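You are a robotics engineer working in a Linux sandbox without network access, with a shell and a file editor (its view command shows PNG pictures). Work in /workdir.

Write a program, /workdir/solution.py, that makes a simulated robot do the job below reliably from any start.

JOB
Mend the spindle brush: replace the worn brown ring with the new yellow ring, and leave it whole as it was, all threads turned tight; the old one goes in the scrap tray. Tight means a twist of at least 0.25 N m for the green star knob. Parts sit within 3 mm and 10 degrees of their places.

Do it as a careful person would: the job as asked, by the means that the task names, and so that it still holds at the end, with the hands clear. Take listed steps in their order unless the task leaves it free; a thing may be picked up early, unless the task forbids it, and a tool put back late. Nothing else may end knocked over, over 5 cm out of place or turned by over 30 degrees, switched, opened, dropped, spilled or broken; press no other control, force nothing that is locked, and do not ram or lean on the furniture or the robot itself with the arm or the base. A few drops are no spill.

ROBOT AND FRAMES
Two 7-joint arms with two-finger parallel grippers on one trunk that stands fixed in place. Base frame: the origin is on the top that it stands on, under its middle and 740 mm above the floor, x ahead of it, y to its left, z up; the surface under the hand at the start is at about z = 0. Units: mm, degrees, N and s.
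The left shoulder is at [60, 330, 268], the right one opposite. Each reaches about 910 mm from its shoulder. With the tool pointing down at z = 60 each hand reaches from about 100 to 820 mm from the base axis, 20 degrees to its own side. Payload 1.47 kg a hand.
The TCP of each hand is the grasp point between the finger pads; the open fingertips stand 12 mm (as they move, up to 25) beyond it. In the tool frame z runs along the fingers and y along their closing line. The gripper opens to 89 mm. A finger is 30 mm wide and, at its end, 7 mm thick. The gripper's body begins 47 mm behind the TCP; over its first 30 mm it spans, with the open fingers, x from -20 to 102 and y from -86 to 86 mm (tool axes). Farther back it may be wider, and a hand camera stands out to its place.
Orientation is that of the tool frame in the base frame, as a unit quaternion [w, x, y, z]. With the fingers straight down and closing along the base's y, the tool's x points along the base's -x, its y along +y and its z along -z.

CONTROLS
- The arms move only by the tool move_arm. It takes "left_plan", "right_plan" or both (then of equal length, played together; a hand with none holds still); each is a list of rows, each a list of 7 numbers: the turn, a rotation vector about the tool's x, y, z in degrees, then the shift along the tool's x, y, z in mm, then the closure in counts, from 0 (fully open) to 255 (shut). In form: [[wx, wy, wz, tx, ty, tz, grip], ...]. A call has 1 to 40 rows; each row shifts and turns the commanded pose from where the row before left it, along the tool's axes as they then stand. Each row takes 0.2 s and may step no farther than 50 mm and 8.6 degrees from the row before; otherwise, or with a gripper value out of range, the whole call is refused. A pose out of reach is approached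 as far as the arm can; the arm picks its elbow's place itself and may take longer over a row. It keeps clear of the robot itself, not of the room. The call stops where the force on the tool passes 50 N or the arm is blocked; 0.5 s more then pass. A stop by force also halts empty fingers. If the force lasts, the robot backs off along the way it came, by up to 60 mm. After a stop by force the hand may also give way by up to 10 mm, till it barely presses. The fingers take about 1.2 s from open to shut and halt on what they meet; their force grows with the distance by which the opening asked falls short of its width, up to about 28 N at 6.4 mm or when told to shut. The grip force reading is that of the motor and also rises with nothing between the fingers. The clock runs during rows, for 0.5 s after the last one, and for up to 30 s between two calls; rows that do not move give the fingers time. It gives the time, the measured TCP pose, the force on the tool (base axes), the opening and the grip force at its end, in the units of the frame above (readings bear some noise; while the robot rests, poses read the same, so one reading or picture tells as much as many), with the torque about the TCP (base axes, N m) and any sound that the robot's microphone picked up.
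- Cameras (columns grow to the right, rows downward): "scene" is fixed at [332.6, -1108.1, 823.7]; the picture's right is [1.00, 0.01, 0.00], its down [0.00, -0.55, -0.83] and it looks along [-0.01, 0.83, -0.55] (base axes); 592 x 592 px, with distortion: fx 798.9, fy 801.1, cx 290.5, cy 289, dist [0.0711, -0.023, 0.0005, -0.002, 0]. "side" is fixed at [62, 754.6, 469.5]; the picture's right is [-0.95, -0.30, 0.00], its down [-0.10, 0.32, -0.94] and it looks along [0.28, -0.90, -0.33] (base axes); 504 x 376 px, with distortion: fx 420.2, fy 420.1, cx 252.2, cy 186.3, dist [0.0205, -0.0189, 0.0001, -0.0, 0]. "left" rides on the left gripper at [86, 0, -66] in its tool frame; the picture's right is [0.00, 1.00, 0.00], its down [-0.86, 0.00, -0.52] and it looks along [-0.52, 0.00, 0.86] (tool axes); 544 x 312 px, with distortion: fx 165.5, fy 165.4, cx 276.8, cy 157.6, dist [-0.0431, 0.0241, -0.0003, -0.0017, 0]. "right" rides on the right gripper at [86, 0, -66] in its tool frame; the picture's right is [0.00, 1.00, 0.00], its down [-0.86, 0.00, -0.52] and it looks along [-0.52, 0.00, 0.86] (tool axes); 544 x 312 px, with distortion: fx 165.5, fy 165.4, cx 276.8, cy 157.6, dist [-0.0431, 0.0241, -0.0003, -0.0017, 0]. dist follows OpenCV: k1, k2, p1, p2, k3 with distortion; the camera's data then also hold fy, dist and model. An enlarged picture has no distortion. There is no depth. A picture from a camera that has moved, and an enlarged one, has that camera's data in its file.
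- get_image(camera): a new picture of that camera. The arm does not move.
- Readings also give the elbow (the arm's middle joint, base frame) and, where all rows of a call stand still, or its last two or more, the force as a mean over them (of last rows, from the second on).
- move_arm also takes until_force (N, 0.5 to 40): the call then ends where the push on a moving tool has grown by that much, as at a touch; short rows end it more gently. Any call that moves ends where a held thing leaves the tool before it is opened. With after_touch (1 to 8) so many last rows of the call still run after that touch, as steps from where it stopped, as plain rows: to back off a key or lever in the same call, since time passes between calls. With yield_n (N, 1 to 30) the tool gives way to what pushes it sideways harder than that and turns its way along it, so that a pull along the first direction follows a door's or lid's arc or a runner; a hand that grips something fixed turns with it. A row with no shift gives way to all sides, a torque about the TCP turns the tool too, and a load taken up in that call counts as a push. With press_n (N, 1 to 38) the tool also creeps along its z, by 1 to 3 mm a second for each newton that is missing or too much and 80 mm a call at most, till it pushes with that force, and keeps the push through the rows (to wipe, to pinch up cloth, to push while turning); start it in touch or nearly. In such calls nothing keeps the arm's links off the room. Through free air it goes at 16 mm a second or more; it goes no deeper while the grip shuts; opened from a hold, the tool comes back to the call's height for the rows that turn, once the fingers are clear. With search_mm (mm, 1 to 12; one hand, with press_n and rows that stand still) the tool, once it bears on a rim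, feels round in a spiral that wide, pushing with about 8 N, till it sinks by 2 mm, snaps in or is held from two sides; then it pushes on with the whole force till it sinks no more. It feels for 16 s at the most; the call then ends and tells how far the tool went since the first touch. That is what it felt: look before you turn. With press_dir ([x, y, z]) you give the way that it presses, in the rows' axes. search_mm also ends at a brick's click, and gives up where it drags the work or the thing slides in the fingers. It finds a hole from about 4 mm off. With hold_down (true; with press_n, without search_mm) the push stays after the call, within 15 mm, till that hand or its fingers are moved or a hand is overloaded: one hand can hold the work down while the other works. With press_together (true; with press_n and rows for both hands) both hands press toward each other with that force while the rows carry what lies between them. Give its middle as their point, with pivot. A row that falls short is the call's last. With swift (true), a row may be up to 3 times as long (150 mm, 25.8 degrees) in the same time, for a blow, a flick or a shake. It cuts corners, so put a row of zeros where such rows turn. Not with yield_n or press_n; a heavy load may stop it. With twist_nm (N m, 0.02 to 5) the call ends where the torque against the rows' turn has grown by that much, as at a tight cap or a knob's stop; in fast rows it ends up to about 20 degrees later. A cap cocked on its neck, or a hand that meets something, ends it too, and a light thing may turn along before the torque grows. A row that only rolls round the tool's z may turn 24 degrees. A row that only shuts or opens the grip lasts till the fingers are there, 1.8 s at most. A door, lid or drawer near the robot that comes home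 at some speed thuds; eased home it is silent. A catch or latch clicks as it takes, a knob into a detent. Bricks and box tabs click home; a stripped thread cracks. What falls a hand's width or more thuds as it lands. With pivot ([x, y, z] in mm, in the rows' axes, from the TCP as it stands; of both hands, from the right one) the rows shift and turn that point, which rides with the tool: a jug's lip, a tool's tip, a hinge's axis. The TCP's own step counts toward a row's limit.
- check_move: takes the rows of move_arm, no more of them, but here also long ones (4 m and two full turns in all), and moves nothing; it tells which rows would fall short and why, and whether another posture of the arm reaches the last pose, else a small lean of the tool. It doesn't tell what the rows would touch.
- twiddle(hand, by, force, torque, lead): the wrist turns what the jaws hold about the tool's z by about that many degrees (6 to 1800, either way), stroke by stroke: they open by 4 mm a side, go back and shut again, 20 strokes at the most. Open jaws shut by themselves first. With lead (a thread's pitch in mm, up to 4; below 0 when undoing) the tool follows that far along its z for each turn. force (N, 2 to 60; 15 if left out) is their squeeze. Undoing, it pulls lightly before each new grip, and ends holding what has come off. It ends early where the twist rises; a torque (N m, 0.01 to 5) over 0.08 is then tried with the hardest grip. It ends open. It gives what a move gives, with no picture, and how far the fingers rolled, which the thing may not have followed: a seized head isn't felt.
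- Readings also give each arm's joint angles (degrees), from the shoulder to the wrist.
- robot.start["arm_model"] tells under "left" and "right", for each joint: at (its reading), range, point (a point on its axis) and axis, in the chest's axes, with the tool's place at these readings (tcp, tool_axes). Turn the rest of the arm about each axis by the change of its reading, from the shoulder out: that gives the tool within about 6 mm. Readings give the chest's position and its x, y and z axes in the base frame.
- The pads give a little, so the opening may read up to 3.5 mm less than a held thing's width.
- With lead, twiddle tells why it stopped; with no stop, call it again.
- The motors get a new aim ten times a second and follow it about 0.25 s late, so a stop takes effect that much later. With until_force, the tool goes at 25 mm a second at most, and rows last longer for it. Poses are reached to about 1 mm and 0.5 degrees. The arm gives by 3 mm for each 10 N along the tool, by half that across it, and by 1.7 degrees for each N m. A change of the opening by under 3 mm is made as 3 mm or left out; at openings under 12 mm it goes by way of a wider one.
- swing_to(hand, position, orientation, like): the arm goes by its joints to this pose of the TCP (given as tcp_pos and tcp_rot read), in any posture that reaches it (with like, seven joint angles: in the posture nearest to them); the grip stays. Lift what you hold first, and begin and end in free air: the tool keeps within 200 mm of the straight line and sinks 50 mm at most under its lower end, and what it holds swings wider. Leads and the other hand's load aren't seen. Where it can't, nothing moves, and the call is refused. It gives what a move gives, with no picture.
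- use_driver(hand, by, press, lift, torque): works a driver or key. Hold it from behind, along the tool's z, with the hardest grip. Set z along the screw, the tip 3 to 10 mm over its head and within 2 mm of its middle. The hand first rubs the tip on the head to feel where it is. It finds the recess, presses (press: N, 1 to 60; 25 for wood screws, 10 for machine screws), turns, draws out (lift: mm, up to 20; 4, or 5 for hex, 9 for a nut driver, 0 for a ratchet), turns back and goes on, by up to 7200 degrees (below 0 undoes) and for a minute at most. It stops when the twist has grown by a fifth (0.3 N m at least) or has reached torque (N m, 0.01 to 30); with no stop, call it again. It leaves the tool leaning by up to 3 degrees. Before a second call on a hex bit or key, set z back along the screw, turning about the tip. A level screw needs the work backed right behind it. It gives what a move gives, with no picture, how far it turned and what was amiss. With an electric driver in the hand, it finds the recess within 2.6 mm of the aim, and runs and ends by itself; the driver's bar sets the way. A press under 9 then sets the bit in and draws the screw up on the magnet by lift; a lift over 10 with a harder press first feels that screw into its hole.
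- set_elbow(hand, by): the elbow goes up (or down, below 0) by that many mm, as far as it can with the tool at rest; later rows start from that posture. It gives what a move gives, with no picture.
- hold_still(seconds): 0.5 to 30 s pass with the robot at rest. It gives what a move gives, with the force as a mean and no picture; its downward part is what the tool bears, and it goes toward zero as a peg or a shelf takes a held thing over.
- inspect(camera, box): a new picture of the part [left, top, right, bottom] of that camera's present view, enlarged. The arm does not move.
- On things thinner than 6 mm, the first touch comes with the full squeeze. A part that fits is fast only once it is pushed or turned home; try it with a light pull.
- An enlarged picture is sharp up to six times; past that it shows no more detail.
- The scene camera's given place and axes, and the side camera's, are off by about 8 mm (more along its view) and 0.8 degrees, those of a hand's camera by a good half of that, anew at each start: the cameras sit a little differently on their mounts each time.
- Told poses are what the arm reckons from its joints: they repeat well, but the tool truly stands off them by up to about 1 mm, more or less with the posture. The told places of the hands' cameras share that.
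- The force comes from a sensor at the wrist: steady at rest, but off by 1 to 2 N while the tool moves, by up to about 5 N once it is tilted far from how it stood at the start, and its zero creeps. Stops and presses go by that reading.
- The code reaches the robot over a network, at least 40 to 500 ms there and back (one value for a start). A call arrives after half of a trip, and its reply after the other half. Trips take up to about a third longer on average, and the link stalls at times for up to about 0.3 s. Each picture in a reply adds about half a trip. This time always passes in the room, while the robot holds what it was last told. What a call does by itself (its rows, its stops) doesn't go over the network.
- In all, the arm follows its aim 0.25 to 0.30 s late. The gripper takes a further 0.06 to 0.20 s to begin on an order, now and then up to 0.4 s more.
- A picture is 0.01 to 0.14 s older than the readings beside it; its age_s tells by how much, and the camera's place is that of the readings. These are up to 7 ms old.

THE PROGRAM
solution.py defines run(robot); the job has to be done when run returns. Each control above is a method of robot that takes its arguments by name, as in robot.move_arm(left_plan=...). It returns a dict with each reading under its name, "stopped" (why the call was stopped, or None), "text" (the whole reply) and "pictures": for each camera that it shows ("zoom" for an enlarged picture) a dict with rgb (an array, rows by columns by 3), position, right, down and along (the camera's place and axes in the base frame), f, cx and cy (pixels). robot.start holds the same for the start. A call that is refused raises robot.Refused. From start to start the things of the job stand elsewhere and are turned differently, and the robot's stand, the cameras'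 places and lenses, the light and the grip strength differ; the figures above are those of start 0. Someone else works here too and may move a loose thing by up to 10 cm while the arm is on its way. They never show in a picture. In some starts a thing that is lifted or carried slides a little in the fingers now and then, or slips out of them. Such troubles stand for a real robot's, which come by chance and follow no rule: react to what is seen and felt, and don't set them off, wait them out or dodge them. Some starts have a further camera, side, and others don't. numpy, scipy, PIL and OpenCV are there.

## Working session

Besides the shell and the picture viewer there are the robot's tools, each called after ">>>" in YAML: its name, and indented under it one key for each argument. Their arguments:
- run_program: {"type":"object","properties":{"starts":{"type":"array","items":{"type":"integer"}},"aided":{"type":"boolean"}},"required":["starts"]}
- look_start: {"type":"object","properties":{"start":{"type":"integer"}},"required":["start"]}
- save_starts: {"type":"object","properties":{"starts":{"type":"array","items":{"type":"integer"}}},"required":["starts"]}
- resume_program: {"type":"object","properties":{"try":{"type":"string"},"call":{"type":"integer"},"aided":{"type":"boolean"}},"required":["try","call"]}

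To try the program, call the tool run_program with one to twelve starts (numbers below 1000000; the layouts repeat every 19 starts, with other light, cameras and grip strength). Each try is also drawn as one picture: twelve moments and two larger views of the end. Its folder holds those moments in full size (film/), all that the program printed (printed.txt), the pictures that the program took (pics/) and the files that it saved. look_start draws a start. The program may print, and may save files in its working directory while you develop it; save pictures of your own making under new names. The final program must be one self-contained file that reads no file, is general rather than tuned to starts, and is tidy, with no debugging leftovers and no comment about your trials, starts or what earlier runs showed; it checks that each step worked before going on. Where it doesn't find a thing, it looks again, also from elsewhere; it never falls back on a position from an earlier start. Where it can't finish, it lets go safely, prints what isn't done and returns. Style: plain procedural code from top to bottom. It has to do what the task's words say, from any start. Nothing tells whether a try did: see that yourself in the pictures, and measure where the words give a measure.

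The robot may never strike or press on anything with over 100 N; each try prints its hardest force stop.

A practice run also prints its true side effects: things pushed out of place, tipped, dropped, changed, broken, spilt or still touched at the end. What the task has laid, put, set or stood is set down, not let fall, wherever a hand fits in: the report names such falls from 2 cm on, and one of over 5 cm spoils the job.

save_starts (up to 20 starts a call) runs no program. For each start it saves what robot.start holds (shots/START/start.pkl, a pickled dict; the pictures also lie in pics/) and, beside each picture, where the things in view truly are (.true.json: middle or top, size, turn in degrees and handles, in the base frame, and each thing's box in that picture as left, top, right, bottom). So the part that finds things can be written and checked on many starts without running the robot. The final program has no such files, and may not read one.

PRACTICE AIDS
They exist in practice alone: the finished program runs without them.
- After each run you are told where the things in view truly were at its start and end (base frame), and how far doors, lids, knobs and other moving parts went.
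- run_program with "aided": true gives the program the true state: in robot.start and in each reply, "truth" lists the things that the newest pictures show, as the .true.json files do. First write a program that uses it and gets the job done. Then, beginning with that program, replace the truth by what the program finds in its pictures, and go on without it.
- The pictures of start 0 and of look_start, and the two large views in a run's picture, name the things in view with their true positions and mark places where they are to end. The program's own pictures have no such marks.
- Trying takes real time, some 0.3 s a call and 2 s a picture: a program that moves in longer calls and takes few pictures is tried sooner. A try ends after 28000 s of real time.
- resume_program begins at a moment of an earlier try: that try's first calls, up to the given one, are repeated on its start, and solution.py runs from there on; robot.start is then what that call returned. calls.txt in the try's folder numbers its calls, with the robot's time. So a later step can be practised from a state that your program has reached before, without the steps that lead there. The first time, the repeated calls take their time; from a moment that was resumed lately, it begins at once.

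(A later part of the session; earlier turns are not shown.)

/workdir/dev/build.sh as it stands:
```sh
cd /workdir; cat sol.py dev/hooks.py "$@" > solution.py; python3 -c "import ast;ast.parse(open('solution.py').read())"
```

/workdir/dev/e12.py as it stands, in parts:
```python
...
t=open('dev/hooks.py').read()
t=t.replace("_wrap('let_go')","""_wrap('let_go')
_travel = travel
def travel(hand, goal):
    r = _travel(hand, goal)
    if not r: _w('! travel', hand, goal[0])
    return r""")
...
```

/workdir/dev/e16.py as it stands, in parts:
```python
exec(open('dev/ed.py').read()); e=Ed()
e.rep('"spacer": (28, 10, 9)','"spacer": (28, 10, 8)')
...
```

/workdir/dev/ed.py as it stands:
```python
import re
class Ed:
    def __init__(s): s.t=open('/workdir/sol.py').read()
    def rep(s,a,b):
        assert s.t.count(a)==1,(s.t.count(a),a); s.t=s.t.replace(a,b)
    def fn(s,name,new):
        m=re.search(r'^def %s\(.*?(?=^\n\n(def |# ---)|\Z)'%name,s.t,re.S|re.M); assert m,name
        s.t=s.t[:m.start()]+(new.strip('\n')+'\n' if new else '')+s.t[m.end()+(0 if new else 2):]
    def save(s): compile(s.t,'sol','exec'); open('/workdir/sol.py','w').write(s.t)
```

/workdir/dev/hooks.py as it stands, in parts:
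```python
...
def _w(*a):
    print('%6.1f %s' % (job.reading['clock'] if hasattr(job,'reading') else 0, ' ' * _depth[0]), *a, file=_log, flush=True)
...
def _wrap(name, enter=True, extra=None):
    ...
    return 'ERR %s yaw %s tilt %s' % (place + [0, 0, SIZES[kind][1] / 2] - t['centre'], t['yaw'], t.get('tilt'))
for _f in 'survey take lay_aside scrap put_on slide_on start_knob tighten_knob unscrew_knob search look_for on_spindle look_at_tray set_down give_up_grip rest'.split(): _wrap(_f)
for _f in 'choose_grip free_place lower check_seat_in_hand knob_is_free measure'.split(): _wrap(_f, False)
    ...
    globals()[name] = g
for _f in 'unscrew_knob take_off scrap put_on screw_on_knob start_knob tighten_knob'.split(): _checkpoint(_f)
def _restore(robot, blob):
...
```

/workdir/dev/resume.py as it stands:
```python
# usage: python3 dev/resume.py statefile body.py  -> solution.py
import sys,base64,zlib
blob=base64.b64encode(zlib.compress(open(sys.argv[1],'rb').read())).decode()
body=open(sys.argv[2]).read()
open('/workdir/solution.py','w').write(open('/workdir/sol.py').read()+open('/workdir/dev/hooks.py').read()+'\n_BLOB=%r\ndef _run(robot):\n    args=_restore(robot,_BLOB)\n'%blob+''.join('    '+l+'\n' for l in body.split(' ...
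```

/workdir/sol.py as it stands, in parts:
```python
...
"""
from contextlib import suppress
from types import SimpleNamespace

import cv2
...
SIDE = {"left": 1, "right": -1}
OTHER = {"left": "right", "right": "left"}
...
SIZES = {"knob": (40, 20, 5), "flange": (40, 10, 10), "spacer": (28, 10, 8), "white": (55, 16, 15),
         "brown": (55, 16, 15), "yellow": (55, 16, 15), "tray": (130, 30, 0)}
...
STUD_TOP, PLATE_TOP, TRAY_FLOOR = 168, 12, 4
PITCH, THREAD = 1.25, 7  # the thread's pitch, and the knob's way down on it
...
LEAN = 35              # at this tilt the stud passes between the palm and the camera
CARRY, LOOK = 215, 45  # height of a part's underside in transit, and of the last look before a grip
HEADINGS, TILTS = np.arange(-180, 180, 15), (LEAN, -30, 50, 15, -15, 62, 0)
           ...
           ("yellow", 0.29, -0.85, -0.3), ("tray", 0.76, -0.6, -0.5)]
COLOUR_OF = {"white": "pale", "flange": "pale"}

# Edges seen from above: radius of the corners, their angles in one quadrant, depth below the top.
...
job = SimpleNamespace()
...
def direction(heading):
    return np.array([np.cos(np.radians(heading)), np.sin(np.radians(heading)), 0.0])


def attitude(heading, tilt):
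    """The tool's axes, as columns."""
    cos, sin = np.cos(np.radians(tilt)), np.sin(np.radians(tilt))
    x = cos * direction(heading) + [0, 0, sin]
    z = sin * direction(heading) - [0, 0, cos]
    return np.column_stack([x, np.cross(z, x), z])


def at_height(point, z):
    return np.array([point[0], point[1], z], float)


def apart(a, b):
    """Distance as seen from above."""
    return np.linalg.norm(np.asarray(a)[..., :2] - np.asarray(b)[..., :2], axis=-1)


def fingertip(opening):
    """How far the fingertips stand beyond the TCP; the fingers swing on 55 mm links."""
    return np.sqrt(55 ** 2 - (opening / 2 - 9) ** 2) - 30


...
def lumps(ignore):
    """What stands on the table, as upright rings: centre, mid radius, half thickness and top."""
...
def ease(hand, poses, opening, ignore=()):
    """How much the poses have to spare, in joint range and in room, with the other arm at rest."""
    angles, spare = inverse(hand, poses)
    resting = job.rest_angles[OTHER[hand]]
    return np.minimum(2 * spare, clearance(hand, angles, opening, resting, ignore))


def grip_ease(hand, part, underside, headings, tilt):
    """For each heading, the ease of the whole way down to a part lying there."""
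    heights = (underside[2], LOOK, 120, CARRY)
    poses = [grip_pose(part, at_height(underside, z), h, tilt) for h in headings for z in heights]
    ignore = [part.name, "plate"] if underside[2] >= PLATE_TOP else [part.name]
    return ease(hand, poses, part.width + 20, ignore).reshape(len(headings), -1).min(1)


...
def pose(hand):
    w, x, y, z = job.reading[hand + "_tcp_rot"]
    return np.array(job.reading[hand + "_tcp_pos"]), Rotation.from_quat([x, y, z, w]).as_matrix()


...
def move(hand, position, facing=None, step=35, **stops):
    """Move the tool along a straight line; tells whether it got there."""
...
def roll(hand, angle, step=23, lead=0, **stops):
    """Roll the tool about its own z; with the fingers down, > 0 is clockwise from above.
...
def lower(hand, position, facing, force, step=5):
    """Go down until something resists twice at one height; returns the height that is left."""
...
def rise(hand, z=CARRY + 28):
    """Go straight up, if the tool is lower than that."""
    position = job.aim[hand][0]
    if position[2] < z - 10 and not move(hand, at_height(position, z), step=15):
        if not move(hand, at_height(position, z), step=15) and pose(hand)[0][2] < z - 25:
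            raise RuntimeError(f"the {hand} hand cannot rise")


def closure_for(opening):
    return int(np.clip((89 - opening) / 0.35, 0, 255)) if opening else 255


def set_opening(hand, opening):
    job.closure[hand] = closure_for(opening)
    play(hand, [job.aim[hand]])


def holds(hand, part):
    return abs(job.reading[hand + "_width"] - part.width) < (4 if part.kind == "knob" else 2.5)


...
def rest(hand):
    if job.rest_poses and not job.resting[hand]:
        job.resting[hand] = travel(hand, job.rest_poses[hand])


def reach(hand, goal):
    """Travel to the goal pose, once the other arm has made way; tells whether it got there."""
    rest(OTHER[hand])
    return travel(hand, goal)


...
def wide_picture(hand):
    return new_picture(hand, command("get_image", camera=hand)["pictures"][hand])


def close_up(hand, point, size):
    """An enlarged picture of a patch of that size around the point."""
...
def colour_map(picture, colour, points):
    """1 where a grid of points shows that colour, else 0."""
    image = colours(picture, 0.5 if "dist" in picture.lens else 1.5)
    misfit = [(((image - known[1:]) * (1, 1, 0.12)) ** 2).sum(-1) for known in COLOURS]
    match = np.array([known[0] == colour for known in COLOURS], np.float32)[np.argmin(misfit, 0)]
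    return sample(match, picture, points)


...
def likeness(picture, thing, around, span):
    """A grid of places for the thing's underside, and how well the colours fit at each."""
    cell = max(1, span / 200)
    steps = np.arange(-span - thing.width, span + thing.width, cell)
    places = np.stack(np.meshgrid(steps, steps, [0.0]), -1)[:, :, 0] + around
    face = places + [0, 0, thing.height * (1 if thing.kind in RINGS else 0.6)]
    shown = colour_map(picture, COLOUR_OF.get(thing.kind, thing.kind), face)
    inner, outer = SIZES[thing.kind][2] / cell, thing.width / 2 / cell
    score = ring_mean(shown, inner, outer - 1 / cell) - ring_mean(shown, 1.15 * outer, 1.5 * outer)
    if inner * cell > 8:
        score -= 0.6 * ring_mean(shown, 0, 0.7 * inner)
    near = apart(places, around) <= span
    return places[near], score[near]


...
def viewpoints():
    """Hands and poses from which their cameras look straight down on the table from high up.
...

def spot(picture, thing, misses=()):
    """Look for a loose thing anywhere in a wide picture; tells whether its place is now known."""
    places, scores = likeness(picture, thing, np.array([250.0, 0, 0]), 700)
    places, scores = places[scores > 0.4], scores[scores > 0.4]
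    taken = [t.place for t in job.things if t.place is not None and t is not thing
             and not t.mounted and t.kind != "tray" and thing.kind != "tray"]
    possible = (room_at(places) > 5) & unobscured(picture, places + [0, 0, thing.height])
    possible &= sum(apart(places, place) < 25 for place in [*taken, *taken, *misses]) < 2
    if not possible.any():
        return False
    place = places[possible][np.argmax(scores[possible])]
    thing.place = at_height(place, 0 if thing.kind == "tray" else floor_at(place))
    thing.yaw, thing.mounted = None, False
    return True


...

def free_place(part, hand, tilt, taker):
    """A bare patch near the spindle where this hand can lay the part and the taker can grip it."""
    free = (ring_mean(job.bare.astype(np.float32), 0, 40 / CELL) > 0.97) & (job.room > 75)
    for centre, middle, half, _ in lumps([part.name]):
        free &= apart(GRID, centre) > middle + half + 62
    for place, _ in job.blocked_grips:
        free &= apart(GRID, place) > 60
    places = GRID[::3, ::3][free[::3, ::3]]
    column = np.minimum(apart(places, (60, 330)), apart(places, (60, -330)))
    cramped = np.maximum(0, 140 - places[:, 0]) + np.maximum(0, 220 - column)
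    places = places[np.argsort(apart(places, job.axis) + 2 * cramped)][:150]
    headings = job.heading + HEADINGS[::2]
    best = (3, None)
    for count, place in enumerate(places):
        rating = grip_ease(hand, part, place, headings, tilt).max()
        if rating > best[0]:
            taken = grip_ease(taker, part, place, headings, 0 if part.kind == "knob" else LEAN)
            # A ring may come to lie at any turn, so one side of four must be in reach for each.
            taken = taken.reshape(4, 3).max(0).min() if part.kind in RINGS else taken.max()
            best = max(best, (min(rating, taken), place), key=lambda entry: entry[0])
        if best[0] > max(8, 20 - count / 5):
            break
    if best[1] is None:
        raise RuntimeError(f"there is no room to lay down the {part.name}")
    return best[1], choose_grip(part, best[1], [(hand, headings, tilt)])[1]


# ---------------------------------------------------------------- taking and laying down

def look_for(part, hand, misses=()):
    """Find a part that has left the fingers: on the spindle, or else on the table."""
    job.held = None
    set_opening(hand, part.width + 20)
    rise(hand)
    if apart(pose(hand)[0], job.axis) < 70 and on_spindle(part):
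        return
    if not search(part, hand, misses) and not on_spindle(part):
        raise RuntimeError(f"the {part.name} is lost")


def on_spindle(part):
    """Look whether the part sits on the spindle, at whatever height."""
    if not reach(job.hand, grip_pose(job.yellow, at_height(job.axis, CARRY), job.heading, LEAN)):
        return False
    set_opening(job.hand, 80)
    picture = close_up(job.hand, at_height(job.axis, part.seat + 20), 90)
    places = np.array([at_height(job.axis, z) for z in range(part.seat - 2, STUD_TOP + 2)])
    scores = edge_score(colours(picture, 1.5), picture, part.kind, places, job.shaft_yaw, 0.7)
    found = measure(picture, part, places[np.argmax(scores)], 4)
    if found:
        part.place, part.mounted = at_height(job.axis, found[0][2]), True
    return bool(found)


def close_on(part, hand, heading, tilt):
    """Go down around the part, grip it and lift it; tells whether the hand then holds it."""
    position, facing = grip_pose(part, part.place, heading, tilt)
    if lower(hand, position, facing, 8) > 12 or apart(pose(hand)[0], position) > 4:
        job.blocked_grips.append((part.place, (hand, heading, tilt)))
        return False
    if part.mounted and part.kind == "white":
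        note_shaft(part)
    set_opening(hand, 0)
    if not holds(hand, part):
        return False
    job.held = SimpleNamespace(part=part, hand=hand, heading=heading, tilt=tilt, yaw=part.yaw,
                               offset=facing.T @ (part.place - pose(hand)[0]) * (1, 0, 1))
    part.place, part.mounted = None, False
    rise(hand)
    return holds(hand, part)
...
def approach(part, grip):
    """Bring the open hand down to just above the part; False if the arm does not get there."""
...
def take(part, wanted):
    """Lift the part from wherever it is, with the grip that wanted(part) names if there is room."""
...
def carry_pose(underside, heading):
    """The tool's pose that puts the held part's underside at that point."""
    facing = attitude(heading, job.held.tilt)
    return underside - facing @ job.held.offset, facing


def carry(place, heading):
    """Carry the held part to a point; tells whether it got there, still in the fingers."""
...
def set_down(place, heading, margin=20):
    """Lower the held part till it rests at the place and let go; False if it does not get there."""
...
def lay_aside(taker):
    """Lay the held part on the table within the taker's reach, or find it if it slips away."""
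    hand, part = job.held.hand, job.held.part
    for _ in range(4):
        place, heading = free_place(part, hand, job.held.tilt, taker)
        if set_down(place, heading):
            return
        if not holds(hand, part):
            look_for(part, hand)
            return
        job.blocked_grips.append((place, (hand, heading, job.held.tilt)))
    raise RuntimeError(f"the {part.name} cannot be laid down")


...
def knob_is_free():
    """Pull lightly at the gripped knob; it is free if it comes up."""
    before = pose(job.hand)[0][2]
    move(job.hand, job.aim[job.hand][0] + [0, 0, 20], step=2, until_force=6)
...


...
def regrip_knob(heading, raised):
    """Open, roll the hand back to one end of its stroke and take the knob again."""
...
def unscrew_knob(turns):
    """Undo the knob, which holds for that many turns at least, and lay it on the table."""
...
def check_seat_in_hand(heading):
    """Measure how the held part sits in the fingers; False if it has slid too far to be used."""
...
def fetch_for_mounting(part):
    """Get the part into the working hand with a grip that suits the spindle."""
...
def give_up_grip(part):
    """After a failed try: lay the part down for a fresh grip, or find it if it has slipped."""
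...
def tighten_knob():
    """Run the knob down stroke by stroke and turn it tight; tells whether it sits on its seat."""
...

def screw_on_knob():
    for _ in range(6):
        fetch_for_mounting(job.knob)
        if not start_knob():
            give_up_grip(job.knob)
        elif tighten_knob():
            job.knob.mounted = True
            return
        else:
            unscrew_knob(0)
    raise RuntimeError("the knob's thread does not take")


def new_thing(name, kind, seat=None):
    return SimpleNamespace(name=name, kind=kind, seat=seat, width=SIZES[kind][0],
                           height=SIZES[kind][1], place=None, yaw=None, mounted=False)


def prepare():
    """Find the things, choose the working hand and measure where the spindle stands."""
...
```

```bash
cd /workdir && ls runs/030_start48/pics | grep zoom.png; cat dev/mont.py; grep -v "likeness\|> rest" runs/030_start48/log.txt | cut -c1-170 | sed 's/  */ /g' | sed -n '/> take knob/,$p' | tail -n +45 | head -90 | cut -c1-150; python3 dev/mont.py /tmp/m.png 4 0.6 $(ls runs/030_start48/pics/*zoom.png | tail -8)
```

```text
120_zoom.png
137_zoom.png
152_zoom.png
154_zoom.png
162_zoom.png
169_zoom.png
173_zoom.png
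180_zoom.png
import sys
from PIL import Image, ImageDraw
out=sys.argv[1]; cols=int(sys.argv[2]); sc=float(sys.argv[3]); fs=sys.argv[4:]
ims=[Image.open(f).convert('RGB') for f in fs]
ims=[i.resize((int(i.width*sc),int(i.height*sc)),Image.LANCZOS) for i in ims]
w=max(i.width for i in ims);h=max(i.height for i in ims)
W=Image.new('RGB',(w*cols,h*((len(ims)+cols-1)//cols)))
for j,im in enumerate(ims):
    ImageDraw.Draw(im).text((3,3),'/'.join(fs[j].split('/')[-1:]),fill=(255,255,0))
    W.paste(im,((j%cols)*w,(j//cols)*h))
W.save(out)
 276.9 . 27 mo l [339.5 -94.1 31.3] F [-0.1 0.7 0.2] Mz 0.04 w 69.7 J 46 24 4 125 51 32 66 
 281.0 . 28 mo l [339.5 -94.2 243.1] F [-0.3 0.8 -0.2] Mz 0.05 w 69.7 J 46 1 1 118 32 57 90 
 283.5 . 29 sw l [ 310.4 -144.7 120.1] F [-0.6 -0.9 -0.1] Mz -0.01 w 69.7 J 72 35 0 87 -23 81 140 
 283.5 . 30 inspect
 286.1 . 31 mo l [ 324.1 -120.1 98.3] F [-1. -2.1 -0.8] Mz 0.01 w 69.7 J 82 57 -7 66 -34 106 141 
 286.1 . 32 inspect
 290.3 . 33 mo l [ 324.3 -119.9 38.5] F [-1. -1.8 -0.7] Mz 0.0 w 69.7 J 81 63 -7 64 -33 102 144 
 290.3 < lower left [ 324.2 -120. 38.2] _ 8 = 0.30 
 292.7 . 34 mo l [ 324.4 -120.2 38.4] F [-0.8 -2. -0.5] Mz 0.05 w 42.8 J 81 64 -7 63 -33 102 144 
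 296.5 . 35 mo l [ 324. -119.8 243.2] F [-0.9 -1.8 -1.2] Mz 0.01 w 42.8 J 84 48 -10 60 -37 118 130 
 298.7 . 36 sw l [312.4 -99.9 184.3] F [-0.4 -0.1 -0.2] Mz -0.03 w 42.8 J 64 25 -4 90 -2 86 110 
 300.6 . 37 sw l [339.1 -94.2 226.5] F [-0.2 0.5 -0.1] Mz 0.04 w 42.8 J 51 2 -4 120 33 55 88 
 302.6 . 38 mo l [339.5 -94.5 60.8] F [-0.2 0.5 -0.2] Mz 0.04 w 42.8 J 45 19 4 126 47 35 70 
 302.6 . 39 inspect
 308.1 . 40 mo l [339.6 -94.3 27.9] F [-0.3 0.6 0.2] Mz 0.05 w 42.8 J 44 24 6 125 51 31 66 stopped in row 20 (left hand): the force on the tool change
 309.8 . 41 mo l [339.3 -94.1 27.9] F [-0.2 0.4 0.5] Mz 0.02 w 42.8 J 44 24 6 125 51 31 66 stopped in row 3 (left hand): the force on the tool changed
 309.8 < lower left [339.1 -94.2 15.5] _ 4 = 12.39 
 311.6 . 42 mo l [339.4 -94. 27.8] F [-0.2 0.4 0. ] Mz 0.03 w 69.7 J 44 24 6 125 51 31 66 
 315.6 . 43 mo l [339.1 -93.8 242.8] F [-0.2 0.6 -0.2] Mz 0.04 w 69.7 J 44 1 2 118 32 57 90 
 318.1 . 44 sw l [ 310. -145.2 120.6] F [-0.5 -1.4 -0.1] Mz 0.01 w 69.7 J 72 35 0 86 -23 81 140 
 318.1 . 45 inspect
 318.1 > take knob 
 318.1 < choose_grip knob [ 330. -110. 0.] ((left,_,0),(left,_,35),(right,_,35),(left,_,-30)) = (left,75,0) 
 321.7 . 46 mo l [ 309.7 -144.2 243.1] F [-0.2 -1.1 -0.5] Mz 0.04 w 69.7 J 73 30 0 75 -22 96 134 
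 324.4 . 47 sw l [ 329.8 -110.1 242. ] F [-0.5 -0.1 0. ] Mz 0.0 w 69.7 J 60 8 -1 104 0 67 133 
 326.4 . 48 mo l [ 329.1 -110.4 71.9] F [ 0.1 -0.4 0.6] Mz 0.0 w 60.7 J 59 21 0 117 0 42 133 
 326.4 . 49 inspect
 326.4 < fit_edges pic knob [ 330. -110. 0.] 5 0 = ([ 330.4 -110.2 0. ],0,0.65) 
 326.4 < measure pic knob [ 330. -110. 0.] 35 = ([ 330.4 -110.2 0. ],0) 
 326.4 < choose_grip knob [ 330.4 -110.2 0. ] ((left,_,0),(left,[75],0)) = (left,75,0) 
 329.4 . 50 mo l [ 330.3 -110.4 56.5] F [-0.2 -0.4 0.4] Mz 0.0 w 60.7 J 59 23 0 117 0 40 133 
 331.6 . 51 mo l [ 330.5 -110.4 26.6] F [-0.3 -0.2 0.4] Mz 0.0 w 60.7 J 59 27 0 118 0 36 133 
 331.6 < lower left [ 330.4 -110.2 26.9] _ 8 = -0.29 
 334.1 . 52 mo l [ 330.5 -110.5 27.1] F [-0.2 -0.1 0.6] Mz 0.0 w 41.2 J 59 27 0 118 0 36 133 
 338.1 . 53 mo l [ 330.3 -110. 243.3] F [-0.1 0. -0.1] Mz -0.01 w 41.2 J 58 8 0 104 0 67 133 
 338.1 > start_knob
 340.2 . 54 sw l [222.6 30.5 242.4] F [-0.3 -0.6 0.6] Mz 0.02 w 41.2 J 57 -26 4 139 2 67 150 
 340.2 . 55 inspect
 340.2 < fit_edges pic knob [222.6 30.8 215.3] 6 = ([222.4 31. 215.3],0,0.60) ERR [0.4 1. 0.3] yaw 45.0 tilt 180
 340.2 < check_seat_in_hand 450 = True 
 342.3 . 56 mo l [223. 30.1 203.2] F [-0.3 -0.1 0.1] Mz -0.01 w 41.2 J 57 -23 4 144 2 60 150 
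 346.3 . 57 mo l [222.8 30.3 180.8] F [-0.4 -0.2 0.1] Mz -0.01 w 41.2 J 56 -22 5 146 2 56 150 
 346.3 < lower left [222.8 30.1 181.1] _ 4 = -0.30 
 347.5 . 58 mo l [222.9 30.1 180.2] F [-0.2 -0.1 0.8] Mz -0.01 w 41.2 J 56 -22 5 146 2 55 150 
 352.9 . 59 mo l [222.8 29.9 180.3] F [0.3 0.5 4.2] Mz 0.03 w 41.2 J 114 -33 -48 145 -28 61 -141 
 355.0 . 60 mo l [222.6 29.9 180.3] F [-0.4 -0.2 0.4] Mz 0.0 w 57.5 J 114 -33 -48 145 -28 61 -140 
 358.8 . 61 mo l [222.3 30.2 178.7] F [-0.6 -0.4 0.3] Mz 0.0 w 57.5 J 58 -22 4 147 2 55 150 
 360.0 . 62 mo l [222.4 30.9 188.1] F [-0.3 0.1 0.1] Mz -0.01 w 57.5 J 58 -23 4 146 2 57 150 
 362.4 . 63 mo l [222.5 30.8 188. ] F [-0.4 0. 0.4] Mz 0.0 w 38.4 J 58 -23 4 146 2 57 150 
 363.6 . 64 mo l [222.6 30.7 188. ] F [-0.7 0.6 2.8] Mz -0.01 w 38.4 J 58 -23 4 146 2 57 150 
 369.0 . 65 mo l [222.8 30.3 188.2] F [-0.9 1.1 7.5] Mz 0.03 w 38.4 J 114 -34 -48 144 -28 63 -140 
 372.0 . 66 mo l [222.9 30.5 205.6] F [-0.4 -0.2 0. ] Mz -0.01 w 38.4 J 114 -35 -46 142 -27 66 -140 
 372.0 < knob_is_free = True 
 372.0 < start_knob = False 
 372.0 > tighten_knob
 374.0 . 67 mo l [222.9 30.5 205.4] F [-0.4 -0.2 0.1] Mz -0.01 w 58.0 J 114 -35 -46 142 -27 66 -140 
 377.8 . 68 mo l [222.5 30.4 205.4] F [-0.2 -0.2 0.3] Mz 0.0 w 58.4 J 55 -24 6 144 3 60 149 
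 379.0 . 69 mo l [222.3 30.9 186.7] F [-0.1 -0.3 0.1] Mz 0.0 w 58.4 J 55 -23 6 146 3 56 149 
 381.3 . 70 mo l [222.6 30.7 186.3] F [-0.4 -0.3 0.6] Mz 0.0 w 40.7 J 55 -23 6 146 3 56 149 
 390.4 . 71 mo l [222.9 30. 186. ] F [-0.4 0.8 4.3] Mz 0.03 w 38.9 J 110 -32 -45 145 -25 61 -143 
 392.0 . 72 mo l [222.9 30.2 184.8] F [-0.4 -0.1 0.6] Mz -0.01 w 58.9 J 111 -32 -46 145 -25 61 -143 
 395.8 . 73 mo l [223.1 30.7 184.9] F [-0.6 -0.2 0.7] Mz 0.0 w 58.9 J 55 -22 6 146 3 56 149 
 397.1 . 74 mo l [223.1 30.7 184.8] F [-0.6 -0.2 0.5] Mz 0.01 w 58.9 J 56 -22 6 146 2 56 149 
 399.4 . 75 mo l [223.1 30.7 185. ] F [-0.5 -0.4 0.6] Mz 0.0 w 42.1 J 56 -22 6 146 3 56 149 
 408.4 . 76 mo l [222.9 30.3 185.1] F [-0.7 0.2 4.3] Mz 0.02 w 42.1 J 110 -32 -45 145 -25 61 -143 
 410.0 . 77 mo l [222.8 30.2 183.8] F [-0.5 0. 0.6] Mz 0.0 w 58.4 J 110 -32 -46 145 -25 61 -143 
 413.8 . 78 mo l [223. 30.3 183.6] F [-0.3 -0.2 0.6] Mz 0.0 w 58.4 J 54 -22 8 146 3 56 149 
 415.0 . 79 mo l [222.7 30.4 183.8] F [-0.3 -0.2 0.4] Mz 0.0 w 58.4 J 54 -22 7 146 3 56 149 
 417.3 . 80 mo l [222.7 30.4 184. ] F [-0.3 -0.2 0.6] Mz 0.0 w 42.8 J 54 -22 7 146 3 56 149 
 426.3 . 81 mo l [222.7 30.5 184.2] F [-0.7 -0.1 3.8] Mz 0.02 w 42.8 J 110 -32 -45 145 -25 61 -143 
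 428.0 . 82 mo l [222.7 30.6 183. ] F [-0.5 -0.1 0.4] Mz 0.0 w 58.4 J 110 -31 -45 145 -25 61 -143 
 431.8 . 83 mo l [222.8 30.5 182.7] F [-0.2 -0.1 0.5] Mz 0.0 w 58.4 J 54 -22 8 146 3 56 149 
 433.0 . 84 mo l [222.7 30.5 182.5] F [-0.1 -0.2 0.4] Mz 0.0 w 58.4 J 54 -22 8 146 3 56 149 
 435.4 . 85 mo l [222.7 30.5 182.6] F [-0.1 0. 0.8] Mz 0.0 w 40.5 J 54 -22 8 146 3 56 149 
 444.4 . 86 mo l [222.8 30.7 182.7] F [0.3 0.6 4.7] Mz 0.01 w 40.0 J 110 -31 -45 145 -25 60 -143 
 446.0 . 87 mo l [222.6 30.5 181.8] F [-0.4 -0.1 0.7] Mz -0.01 w 58.0 J 110 -31 -45 145 -25 60 -143 
 449.8 . 88 mo l [222.5 30.8 181.3] F [-0.4 -0.2 0.7] Mz -0.01 w 58.0 J 55 -22 6 147 3 55 150 
 451.0 . 89 mo l [222.5 30.8 181.3] F [-0.4 -0.3 0.4] Mz 0.0 w 58.0 J 55 -22 6 147 3 55 149 
 452.8 . 90 mo l [222.5 30.8 181.3] F [-0.4 0. 0.6] Mz 0.0 w 39.6 J 55 -22 6 147 3 55 149 
 461.8 . 91 mo l [222.7 30.1 181.2] F [0.1 0.4 4.8] Mz 0.03 w 38.9 J 110 -31 -45 146 -25 60 -143 
 463.5 . 92 mo l [222.5 30.5 180.3] F [-0.5 0. 0.7] Mz 0.0 w 57.5 J 110 -31 -45 146 -25 60 -143 
 467.3 . 93 mo l [222.9 30.5 180.1] F [-0.6 -0.1 0.8] Mz -0.01 w 57.5 J 55 -22 7 147 3 55 149 
 468.5 . 94 mo l [223. 30.7 180.6] F [-0.3 -0.2 0.5] Mz 0.0 w 57.5 J 55 -22 6 147 3 55 149 
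 470.8 . 95 mo l [223. 30.7 180.8] F [-0.3 -0.1 0.9] Mz 0.0 w 42.1 J 55 -22 6 147 3 55 149 
 479.9 . 96 mo l [222.7 31.1 180.9] F [0. 0.5 4.4] Mz 0.01 w 42.1 J 110 -31 -45 145 -25 60 -143 
 482.2 . 97 mo l [222.6 31. 180.9] F [-0.3 -0.2 0.7] Mz 0.0 w 57.5 J 110 -31 -45 146 -25 60 -143 
 486.0 . 98 mo l [222.5 30.4 179.4] F [-0.3 0.1 0.8] Mz 0.0 w 57.5 J 54 -22 7 147 3 55 149 
 487.2 . 99 mo l [222.7 30.4 180.7] F [-0.4 -0.1 0.9] Mz 0.0 w 57.5 J 54 -22 7 147 3 55 149 
 489.3 . 100 mo l [222.7 30.5 181.2] F [-0.5 -0.1 0.8] Mz -0.01 w 42.8 J 54 -22 7 147 3 55 149 
 498.3 . 101 mo l [222.9 30.1 180.8] F [-0.6 -0.1 4.2] Mz 0.01 w 42.8 J 109 -31 -44 146 -24 60 -143 
```

View /tmp/m.png

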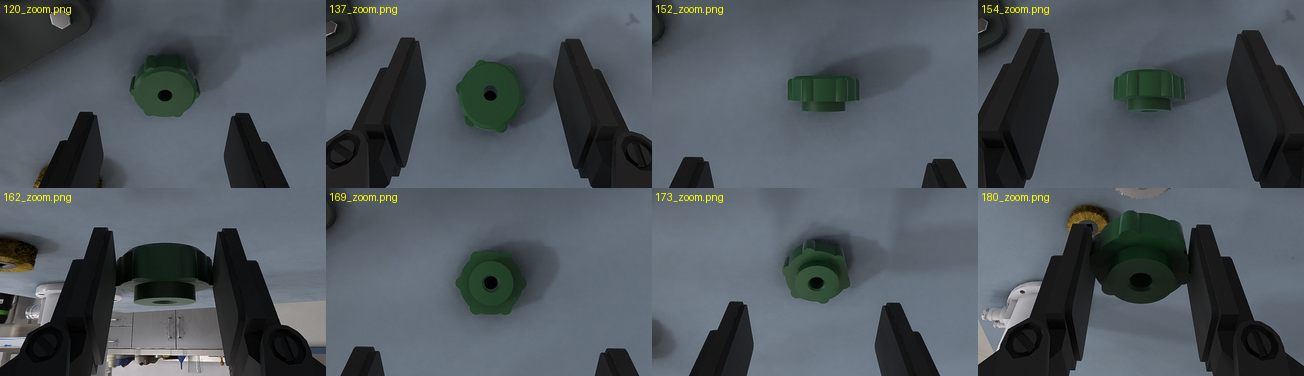

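```bash
cd /workdir && cat > /tmp/body.py <<'E'
hand='left'; c=np.array([348,51,20.]); job.aim={h:pose(h) for h in SIDE}; job.closure[hand]=closure_for(80)
set_opening(hand,80)
f=args[0]; f.place=None
reach(hand,(at_height(c,130)-40*direction(-105),attitude(-105,31)))
p=close_up(hand,c,120); print([t for t in job.reading['truth'] if 'flange' in t['name']])
_pk.dump(p,open('pic_top.pkl','wb'))
for h in HEADINGS[::2]:
    v=(at_height(c,90)+10*direction(h),attitude(h,-10))
    if ease(hand,[v],80)[0]>8 and h%60==0 and reach(hand,v): close_up(hand,c,70)
E
python3 dev/resume.py runs/026_start48/state_248_put_on.pkl /tmp/body.py
```

```text
(no output)
```

>>> resume_program:
  try: "runs/026_start48"
  call: 257
  aided: true

```text
start 48: the program ran to its end; ended at 608 s after 15 calls; force stops 1, the hardest at 50 N; side effects: none; picture: runs/031_start48/film.png
truly, at the start (base frame, mm): black ring middle [223.0, 30.0, 32.0], turned -90.0 degrees; red spacer middle [223.0, 30.0, 45.0], turned -90.0 degrees; black ring middle [223.0, 30.0, 58.0], turned -90.0 degrees; red spacer middle [223.0, 30.0, 71.0], turned -90.0 degrees; yellow ring middle [152.0, -139.0, 8.0], turned 95.0 degrees; red spacer middle [223.0, 30.0, 97.0], turned -90.0 degrees; white ring middle [223.0, 30.0, 110.0], turned -90.0 degrees; red spacer middle [223.0, 30.0, 123.0], turned -90.0 degrees; white ring middle [223.0, 30.0, 136.0], turned -90.0 degrees; silver flange middle [223.0, 30.0, 149.0], turned -90.0 degrees; green star knob middle [223.0, 30.0, 164.0], turned -90.0 degrees; worn brown ring middle [223.0, 30.0, 84.0], turned -90.0 degrees; brush scrap top [250.0, 315.0, 4.0], turned -87.0 degrees; leaflet middle [585.0, 125.0, 133.0], turned -86.0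 degrees; scrap tray middle [250.0, 315.0, 15.0], turned -87.0 degrees
truly, at the end (base frame, mm): black ring middle [223.0, 30.0, 32.0], turned -90.0 degrees; red spacer middle [223.0, 30.0, 45.0], turned -90.0 degrees; black ring middle [223.0, 30.0, 58.0], turned -90.0 degrees; red spacer middle [223.0, 30.0, 71.0], turned -90.0 degrees; yellow ring middle [223.0, 30.0, 84.0], turned 90.0 degrees; red spacer middle [223.0, 30.0, 96.0], turned -97.0 degrees; white ring middle [223.0, 30.0, 109.0], turned -90.0 degrees; red spacer middle [224.0, 30.0, 122.0], turned -91.0 degrees; white ring middle [223.0, 30.0, 135.0], turned -90.0 degrees; silver flange middle [356.0, 41.0, 5.0], turned -40.0 degrees; green star knob middle [280.0, -82.0, 10.0], turned -93.0 degrees; worn brown ring middle [252.0, 311.0, 12.0], turned -30.0 degrees; brush scrap top [250.0, 315.0, 4.0], turned -87.0 degrees; leaflet middle [585.0, 125.0, 133.0], turned -86.0 degrees; scrap tray middle [250.0, 315.0, 15.0], turned -87.0 degrees
[{'name': 'silver flange', 'centre': [356.0, 41.0, 5.0], 'size': [40.0, 40.0, 10.0], 'yaw': -40.0, 'tilt': 0, 'foot_top_z': [0.0, 10.0]}]
```

```bash
cd /workdir && cut -c1-260 runs/031_start48/log.txt | sed 's/  */ /g' | head -30; python3 dev/mont.py /tmp/m.png 3 0.8 $(ls runs/031_start48/pics/*zoom.png | tail -6)
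```

```text
 581.0 . 1 mo l [353.6 45.4 282.2] F [-0.2 0.6 0.9] Mz 0.03 w 80.0 J 28 -21 0 136 38 63 -95 
 581.0 > rest right
 582.8 . 2 sw l [358.5 90.1 129.9] F [-0.1 0.9 0.5] Mz 0.03 w 80.0 J 28 -10 -3 149 46 44 -114 
 582.8 . 3 inspect
 582.8 > rest right
 586.1 . 4 mo l [358.8 89.6 243. ] F [-0.3 0.4 0.5] Mz 0.02 w 80.0 J 23 -22 0 141 36 61 -100 
 588.5 . 5 sw l [342.7 42. 89.6] F [-0.8 -0.7 0.8] Mz -0.03 w 80.0 J 44 3 6 138 -14 43 -60 
 588.5 . 6 inspect
 588.5 > rest right
 592.5 . 7 mo l [343.2 42.5 243.1] F [-0.3 -0.5 0.6] Mz -0.01 w 80.0 J 48 -11 2 126 -10 69 -66 
 595.0 . 8 sw l [352.7 42.5 89.8] F [-0.6 0.1 0.9] Mz -0.02 w 80.0 J 44 8 2 130 -4 52 -12 
 595.0 . 9 inspect
 595.0 > rest right
 598.9 . 10 mo l [353.1 42.4 243.1] F [-0.7 0.4 0.9] Mz -0.01 w 80.0 J 43 -4 3 117 -2 76 -14 
 601.1 . 11 sw l [358.5 51.4 90.1] F [-0.5 0.6 0.5] Mz 0.01 w 80.0 J 40 6 0 133 8 49 34 
 601.1 . 12 inspect
 601.1 > rest right
 605.1 . 13 mo l [358.2 51. 243.7] F [-0.1 0.2 0.7] Mz -0.01 w 80.0 J 38 -6 1 120 7 74 38 
 607.4 . 14 sw l [353. 59.7 90.5] F [0. 0.2 0.6] Mz -0.01 w 80.0 J 36 -1 3 144 17 36 86 
 607.4 . 15 inspect
 607.4 END
```

View /tmp/m.png

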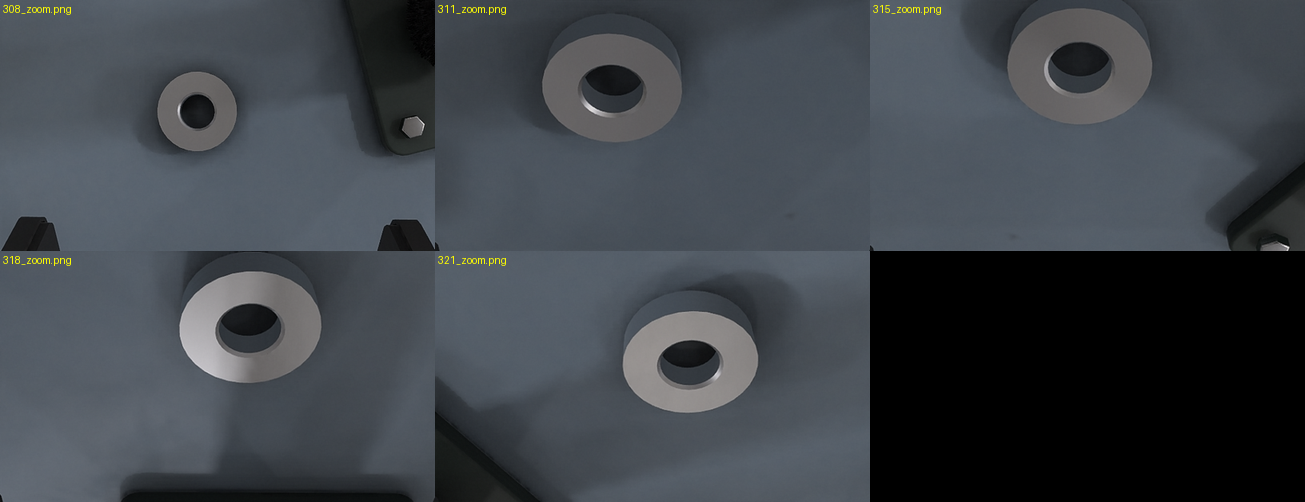

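```bash
cd /workdir && grep -n "force on the tool pass\|passed\|blocked" runs/026*/log.txt runs/017*/log.txt | cut -c1-260 | sed 's/  */ /g' | head; grep -c REFUSED runs/026_start48/log.txt; sed -n '250,262p' runs/026_start48/calls.txt; sed -n '250,262p' runs/031_start48/calls.txt
```

```text
0
250 569.3 s move_arm
251 569.8 s inspect
252 571.5 s move_arm
253 573.7 s move_arm
254 576.1 s move_arm
255 579.5 s move_arm
256 581.1 s move_arm
257 583.3 s move_arm
258 583.8 s get_image
259 586.8 s swing_to
260 587.2 s get_image
261 589.7 s swing_to
262 590.2 s get_image
250 565.7 s move_arm
251 566.1 s inspect
252 567.9 s move_arm
253 570.0 s move_arm
254 572.1 s move_arm
255 576.1 s move_arm
256 577.7 s move_arm
257 579.4 s move_arm
258 581.0 s move_arm
259 582.8 s swing_to
260 583.2 s inspect
261 586.1 s move_arm
262 588.5 s swing_to
```

```bash
cd /workdir && cat > /tmp/e.py <<'E'
exec(open('dev/ed.py').read()); e=Ed()
e.rep('''def spot(picture, thing, misses=()):
    """Look for a loose thing anywhere in a wide picture; tells whether its place is now known."""
    places, scores = likeness(picture, thing, np.array([250.0, 0, 0]), 700)
    places, scores = places[scores > 0.4], scores[scores > 0.4]
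''','''def spot(picture, thing, misses=(), least=0.4):
    """Look for a loose thing anywhere in a wide picture; tells whether its place is now known."""
    places, scores = likeness(picture, thing, np.array([250.0, 0, 0]), 700)
    places, scores = places[scores > least], scores[scores > least]
''')
e.fn('search','''
def search(thing, hand, misses=(), least=0.4):
    """Look for a loose thing from where the hand is, then from all viewpoints of both hands."""
    thing.place = None
    rise(hand)
    if spot(wide_picture(hand), thing, misses, least):
        return True
    for looker, view in sorted(viewpoints(), key=lambda entry: entry[0] != hand):
        if reach(looker, view) and spot(wide_picture(looker), thing, misses, least):
            return True
    return False
''')
e.fn('look_for','''
def look_for(part, hand, misses=()):
    """Find a part that has left the fingers: on the spindle, or else on the table."""
    job.held = None
    set_opening(hand, part.width + 20)
    rise(hand)
    if apart(pose(hand)[0], job.axis) < 70 and on_spindle(part):
        return
    if not search(part, hand, misses):
        if on_spindle(part):
            return
        # Standing on its edge, a part shows much less of itself.
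        if not search(part, hand, misses, least=0.17):
            raise RuntimeError(f"the {part.name} is lost")
    for _ in range(3):
        stand = stand_of(part)
        if not stand:
            return
        push_over(part, *stand)


def stand_of(part):
    """Look straight down on a part; if it is on its edge, return where, and the way it faces."""
    views = [(at_height(part.place, 245) - 40 * direction(h), attitude(h, 31)) for h in HEADINGS]
    for hand in (job.hand, OTHER[job.hand]):
        eases = ease(hand, views, 80)
        if eases.max() > 8 and reach(hand, views[np.argmax(eases)]):
            break
    else:
        return None
    set_opening(hand, 80)
    middle = part.place + [0, 0, part.width / 2]
    steps = np.arange(-part.width - 15, part.width + 15)
    points = np.stack(np.meshgrid(steps, steps, [0.0]), -1)[:, :, 0] + middle
    shown = colour_map(close_up(hand, middle, len(steps)), part.colour, points) > 0.5
    for centre, radius, half, _ in lumps([part.name, "plate"]):
        shown &= abs(apart(points, centre) - radius) > half
    shown = cv2.morphologyEx(shown.astype(np.uint8), cv2.MORPH_CLOSE, np.ones((3, 3), np.uint8))
    blobs = cv2.findContours(shown, cv2.RETR_EXTERNAL, cv2.CHAIN_APPROX_SIMPLE)[0]
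    if not blobs:
        return None
    centre, sides, turn = cv2.minAreaRect(max(blobs, key=cv2.contourArea))
    if min(sides) > 0.7 * max(sides) or not 0.5 < max(sides) / part.width < 1.3:
        return None
    return points[0, 0] + [*centre, 0], turn + 90 * (sides[0] > sides[1])


def push_over(part, middle, faces):
    """Topple a part that stands on its edge, with the back of a finger against one face."""
    best = (3, None)
    for hand, tilt, way, side in product(SIDE, (0, LEAN, -30), (faces, faces + 180), (90, -90)):
        facing = attitude(way + side, tilt)
        touch = middle + [0, 0, 0.2 * part.width] - facing @ [-15 * np.sign(tilt), 0, fingertip(0)]
        start, end, beyond = (touch + ahead * direction(way) for ahead in (
            -part.height / 2 - 20, part.height / 2 + 5, part.width))
        poses = [(place, facing) for place in (at_height(start, CARRY), start, end, beyond)]
        merit = min(ease(hand, poses, 0, [part.name]).min(), 20 if tilt else 25)
        if merit > best[0]:
            best = (merit, hand, poses, way)
    if not best[1]:
        raise RuntimeError(f"there is no room to lay the {part.name} flat")
    _, hand, (above, start, end, _), way = best
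    if reach(hand, above):
        set_opening(hand, 0)
        move(hand, at_height(start[0], 110))
        if lower(hand, *start, 6) < 3:
            move(hand, *end, step=5, until_force=8)
            part.place = at_height(middle + part.width / 2 * direction(way), part.place[2])
        rise(hand)
''')
e.rep('from contextlib import suppress\n','from contextlib import suppress\nfrom itertools import product\n')
e.rep('COLOUR_OF = {"white": "pale", "flange": "pale"}\n','')
e.rep('COLOUR_OF.get(thing.kind, thing.kind)','thing.colour')
e.fn('new_thing','''
def new_thing(name, kind, seat=None):
    return SimpleNamespace(name=name, kind=kind, seat=seat, width=SIZES[kind][0],
                           height=SIZES[kind][1], place=None, yaw=None, mounted=False,
                           colour="pale" if kind in ("white", "flange") else kind)
''')
e.rep('''def free_place(part, hand, tilt, taker):
    """A bare patch near the spindle where this hand can lay the part and the taker can grip it."""''',
'''def free_place(part, hand, tilts, taker):
    """A bare patch near the spindle and a heading: this hand can lay the part there at each of
    the tilts, and the taker can grip it."""''')
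e.rep('''    best = (3, None)
    for count, place in enumerate(places):
        rating = grip_ease(hand, part, place, headings, tilt).max()
        if rating > best[0]:''','''    best = (3, None)
    for count, place in enumerate(places):
        eases = np.min([grip_ease(hand, part, place, headings, tilt) for tilt in tilts], axis=0)
        if eases.max() > best[0]:''')
e.rep('''            best = max(best, (min(rating, taken), place), key=lambda entry: entry[0])''',
'''            if taken > best[0]:
                best = (min(eases.max(), taken), place, headings[eases >= min(eases.max(), 8)])''')
e.rep('''[(hand, headings, tilt)])[1]


# ---''','''[(hand, best[2], tilts[0])])[1]


# ---''')
e.rep('free_place(part, hand, job.held.tilt, taker)','free_place(part, hand, [job.held.tilt], taker)')
e.fn('start_knob','''
def turn_over(knob):
    """Turn the held knob over on the table, by taking it and laying it down at right angles."""
    hand, steep, back = job.hand, 62, -28
    rise(hand)
    place, heading = free_place(knob, hand, [0, steep, back], hand)
    laid = set_down(place, heading)
    for _ in range(2):
        laid = laid and approach(knob, (hand, heading, steep))
        laid = laid and close_on(knob, hand, heading, steep)
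        if laid:
            job.held.offset += attitude(heading, steep).T @ [0, 0, knob.height / 2]
            job.held.offset -= attitude(heading, back).T @ [0, 0, knob.width / 2]
            job.held.tilt = back
            laid = set_down(place, heading, margin=30)
    if not laid:
        give_up_grip(knob)


def set_knob_on_stud():
    """Lower the held knob onto the stud; returns how far above its seat it comes to rest."""
    hand, knob, heading = job.hand, job.knob, job.first_heading + job.stroke
    if not carry(at_height(job.knob_sight, CARRY), heading) or not check_seat_in_hand(heading):
        return np.inf
    move(hand, *carry_pose(at_height(job.knob_sight, STUD_TOP + 8), heading))
    left = lower(hand, *carry_pose(at_height(job.knob_sight, knob.seat), heading), 4, step=1.5)
    return left if holds(hand, knob) else np.inf


def start_knob():
    """Turn the knob on the stud in a little; tells whether its thread holds."""
    hand, heading = job.hand, job.first_heading + job.stroke
    for turned in range(0, 540, job.stroke):
        if turned:
            regrip_knob(heading, THREAD)
        move(hand, at_height(job.aim[hand][0], pose(hand)[0][2] - 1))
        if not roll(hand, job.stroke, step=15, lead=PITCH, twist_nm=0.2):
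            return False
    return not knob_is_free()
''')
e.fn('screw_on_knob','''
def screw_on_knob():
    for _ in range(8):
        fetch_for_mounting(job.knob)
        height = set_knob_on_stud()
        if height < THREAD / 2:
            # Only upside down does it slide past the thread.
            turn_over(job.knob)
        elif height > THREAD + 3 or not start_knob():
            give_up_grip(job.knob)
        elif tighten_knob():
            job.knob.mounted = True
            return
        else:
            unscrew_knob(0)
    raise RuntimeError("the knob's thread does not take")
''')
e.save()
E
python3 /tmp/e.py
cat >> dev/hooks.py <<'E'
_wrap('stand_of', False); _wrap('push_over'); _wrap('turn_over'); _wrap('set_knob_on_stud', False)
_restore0 = _restore
def _restore(robot, blob):
    a = _restore0(robot, blob)
    for t in job.things: t.colour = "pale" if t.kind in ("white", "flange") else t.kind
    job.aim = {h: pose(h) for h in SIDE}
    return a
def _stand_up(part, place=None):
    """test aid: put a part on its edge"""
    hand = job.hand
    take(part, lambda p: (hand, HEADINGS, 0)); hand = job.held.hand
    pl, h = free_place(part, hand, [job.held.tilt, 62, -28], hand)
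    set_down(pl, h); approach(part, (hand, h, 62)); close_on(part, hand, h, 62)
    job.held.offset += attitude(h, 62).T @ [0, 0, part.height / 2]
    job.held.offset -= attitude(h, -28).T @ [0, 0, part.width / 2]
    job.held.tilt = -28
    set_down(pl, h, margin=30)
    return hand
E
grep -n "lower left\|lower right" runs/026*/log.txt | grep " 4 = " | awk '{print $NF}' | sort -n | awk '{printf "%s ", $1}' | cut -c1-1500; echo; grep -A12 "> start_knob" runs/026*/log.txt runs/017*/log.txt | grep "< lower" | awk '{printf "%s ", $NF}'
```

```text
-0.80 -0.80 -0.70 -0.70 -0.69 -0.60 -0.60 -0.59 -0.49 -0.40 -0.40 -0.40 -0.40 -0.40 -0.40 -0.39 -0.30 -0.30 -0.30 -0.30 -0.30 -0.20 -0.20 -0.20 -0.20 -0.20 -0.20 -0.10 -0.10 -0.10 -0.10 -0.10 -0.10 -0.10 -0.09 -0.09 -0.00 -0.00 0.00 0.00 0.10 0.10 0.10 0.10 0.10 0.10 0.10 0.20 0.20 0.20 0.20 0.20 0.20 0.21 0.30 0.30 0.31 0.31 0.31 0.31 0.40 0.50 0.50 0.60 0.60 0.60 0.60 0.60 0.60 0.60 0.60 0.70 0.70 0.70 0.70 0.80 0.80 0.90 1.00 1.00 1.10 6.81 6.89 6.90 7.00 7.00 7.10 7.10 7.20 7.20 7.21 7.31 7.50 7.50 7.51 7.51 7.61 7.61 7.70 7.70 7.81 7.81 7.91 7.91 8.00 8.00 8.00 8.00 8.00 8.00 8.10 8.10 8.10 8.10 8.10 8.10 8.20 8.20 8.20 8.20 8.20 8.20 8.20 8.30 8.30 8.30 8.30 8.40 8.40 8.40 8.40 8.40 8.40 8.40 8.40 8.40 8.40 8.40 8.40 8.50 8.50 8.50 8.50 8.50 8.50 8.50 8.50 8.50 8.60 8.70 8.70 8.70 8.70 8.80 8.80 8.80 8.80 8.80 8.80 8.80 8.80 8.80 8.80 8.90 8.90 8.90 8.90 9.00 9.60 10.20 11.00 13.50 14.40 

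7.00 6.90 6.89 7.50 7.00 7.10 7.50 7.10 7.20 7.20 7.20 6.90 7.30 7.30 6.70 7.00 
```

```bash
cd /workdir && cat > /tmp/t_stand.py <<'E'

_scrap = scrap
def scrap(ring):
    for part in (job.stack[1], job.stack[2], job.stack[3], job.knob, job.yellow):
        _w('#### STAND', part.name)
        hand = _stand_up(part)
        look_for(part, hand)
        take(part, grips_for_mounting); lay_aside(job.hand)
    _scrap(ring)
_stand0 = stand_of
def stand_of(part):
    r = _stand0(part)
    _w('TRUTH', [(t['name'], t['centre'], t['yaw'], t.get('tilt')) for t in job.reading.get('truth', []) if 'centre' in t and apart(t['centre'], part.place) < 60])
    return r
E
sh dev/build.sh /tmp/t_stand.py
```

```text
(no output)
```

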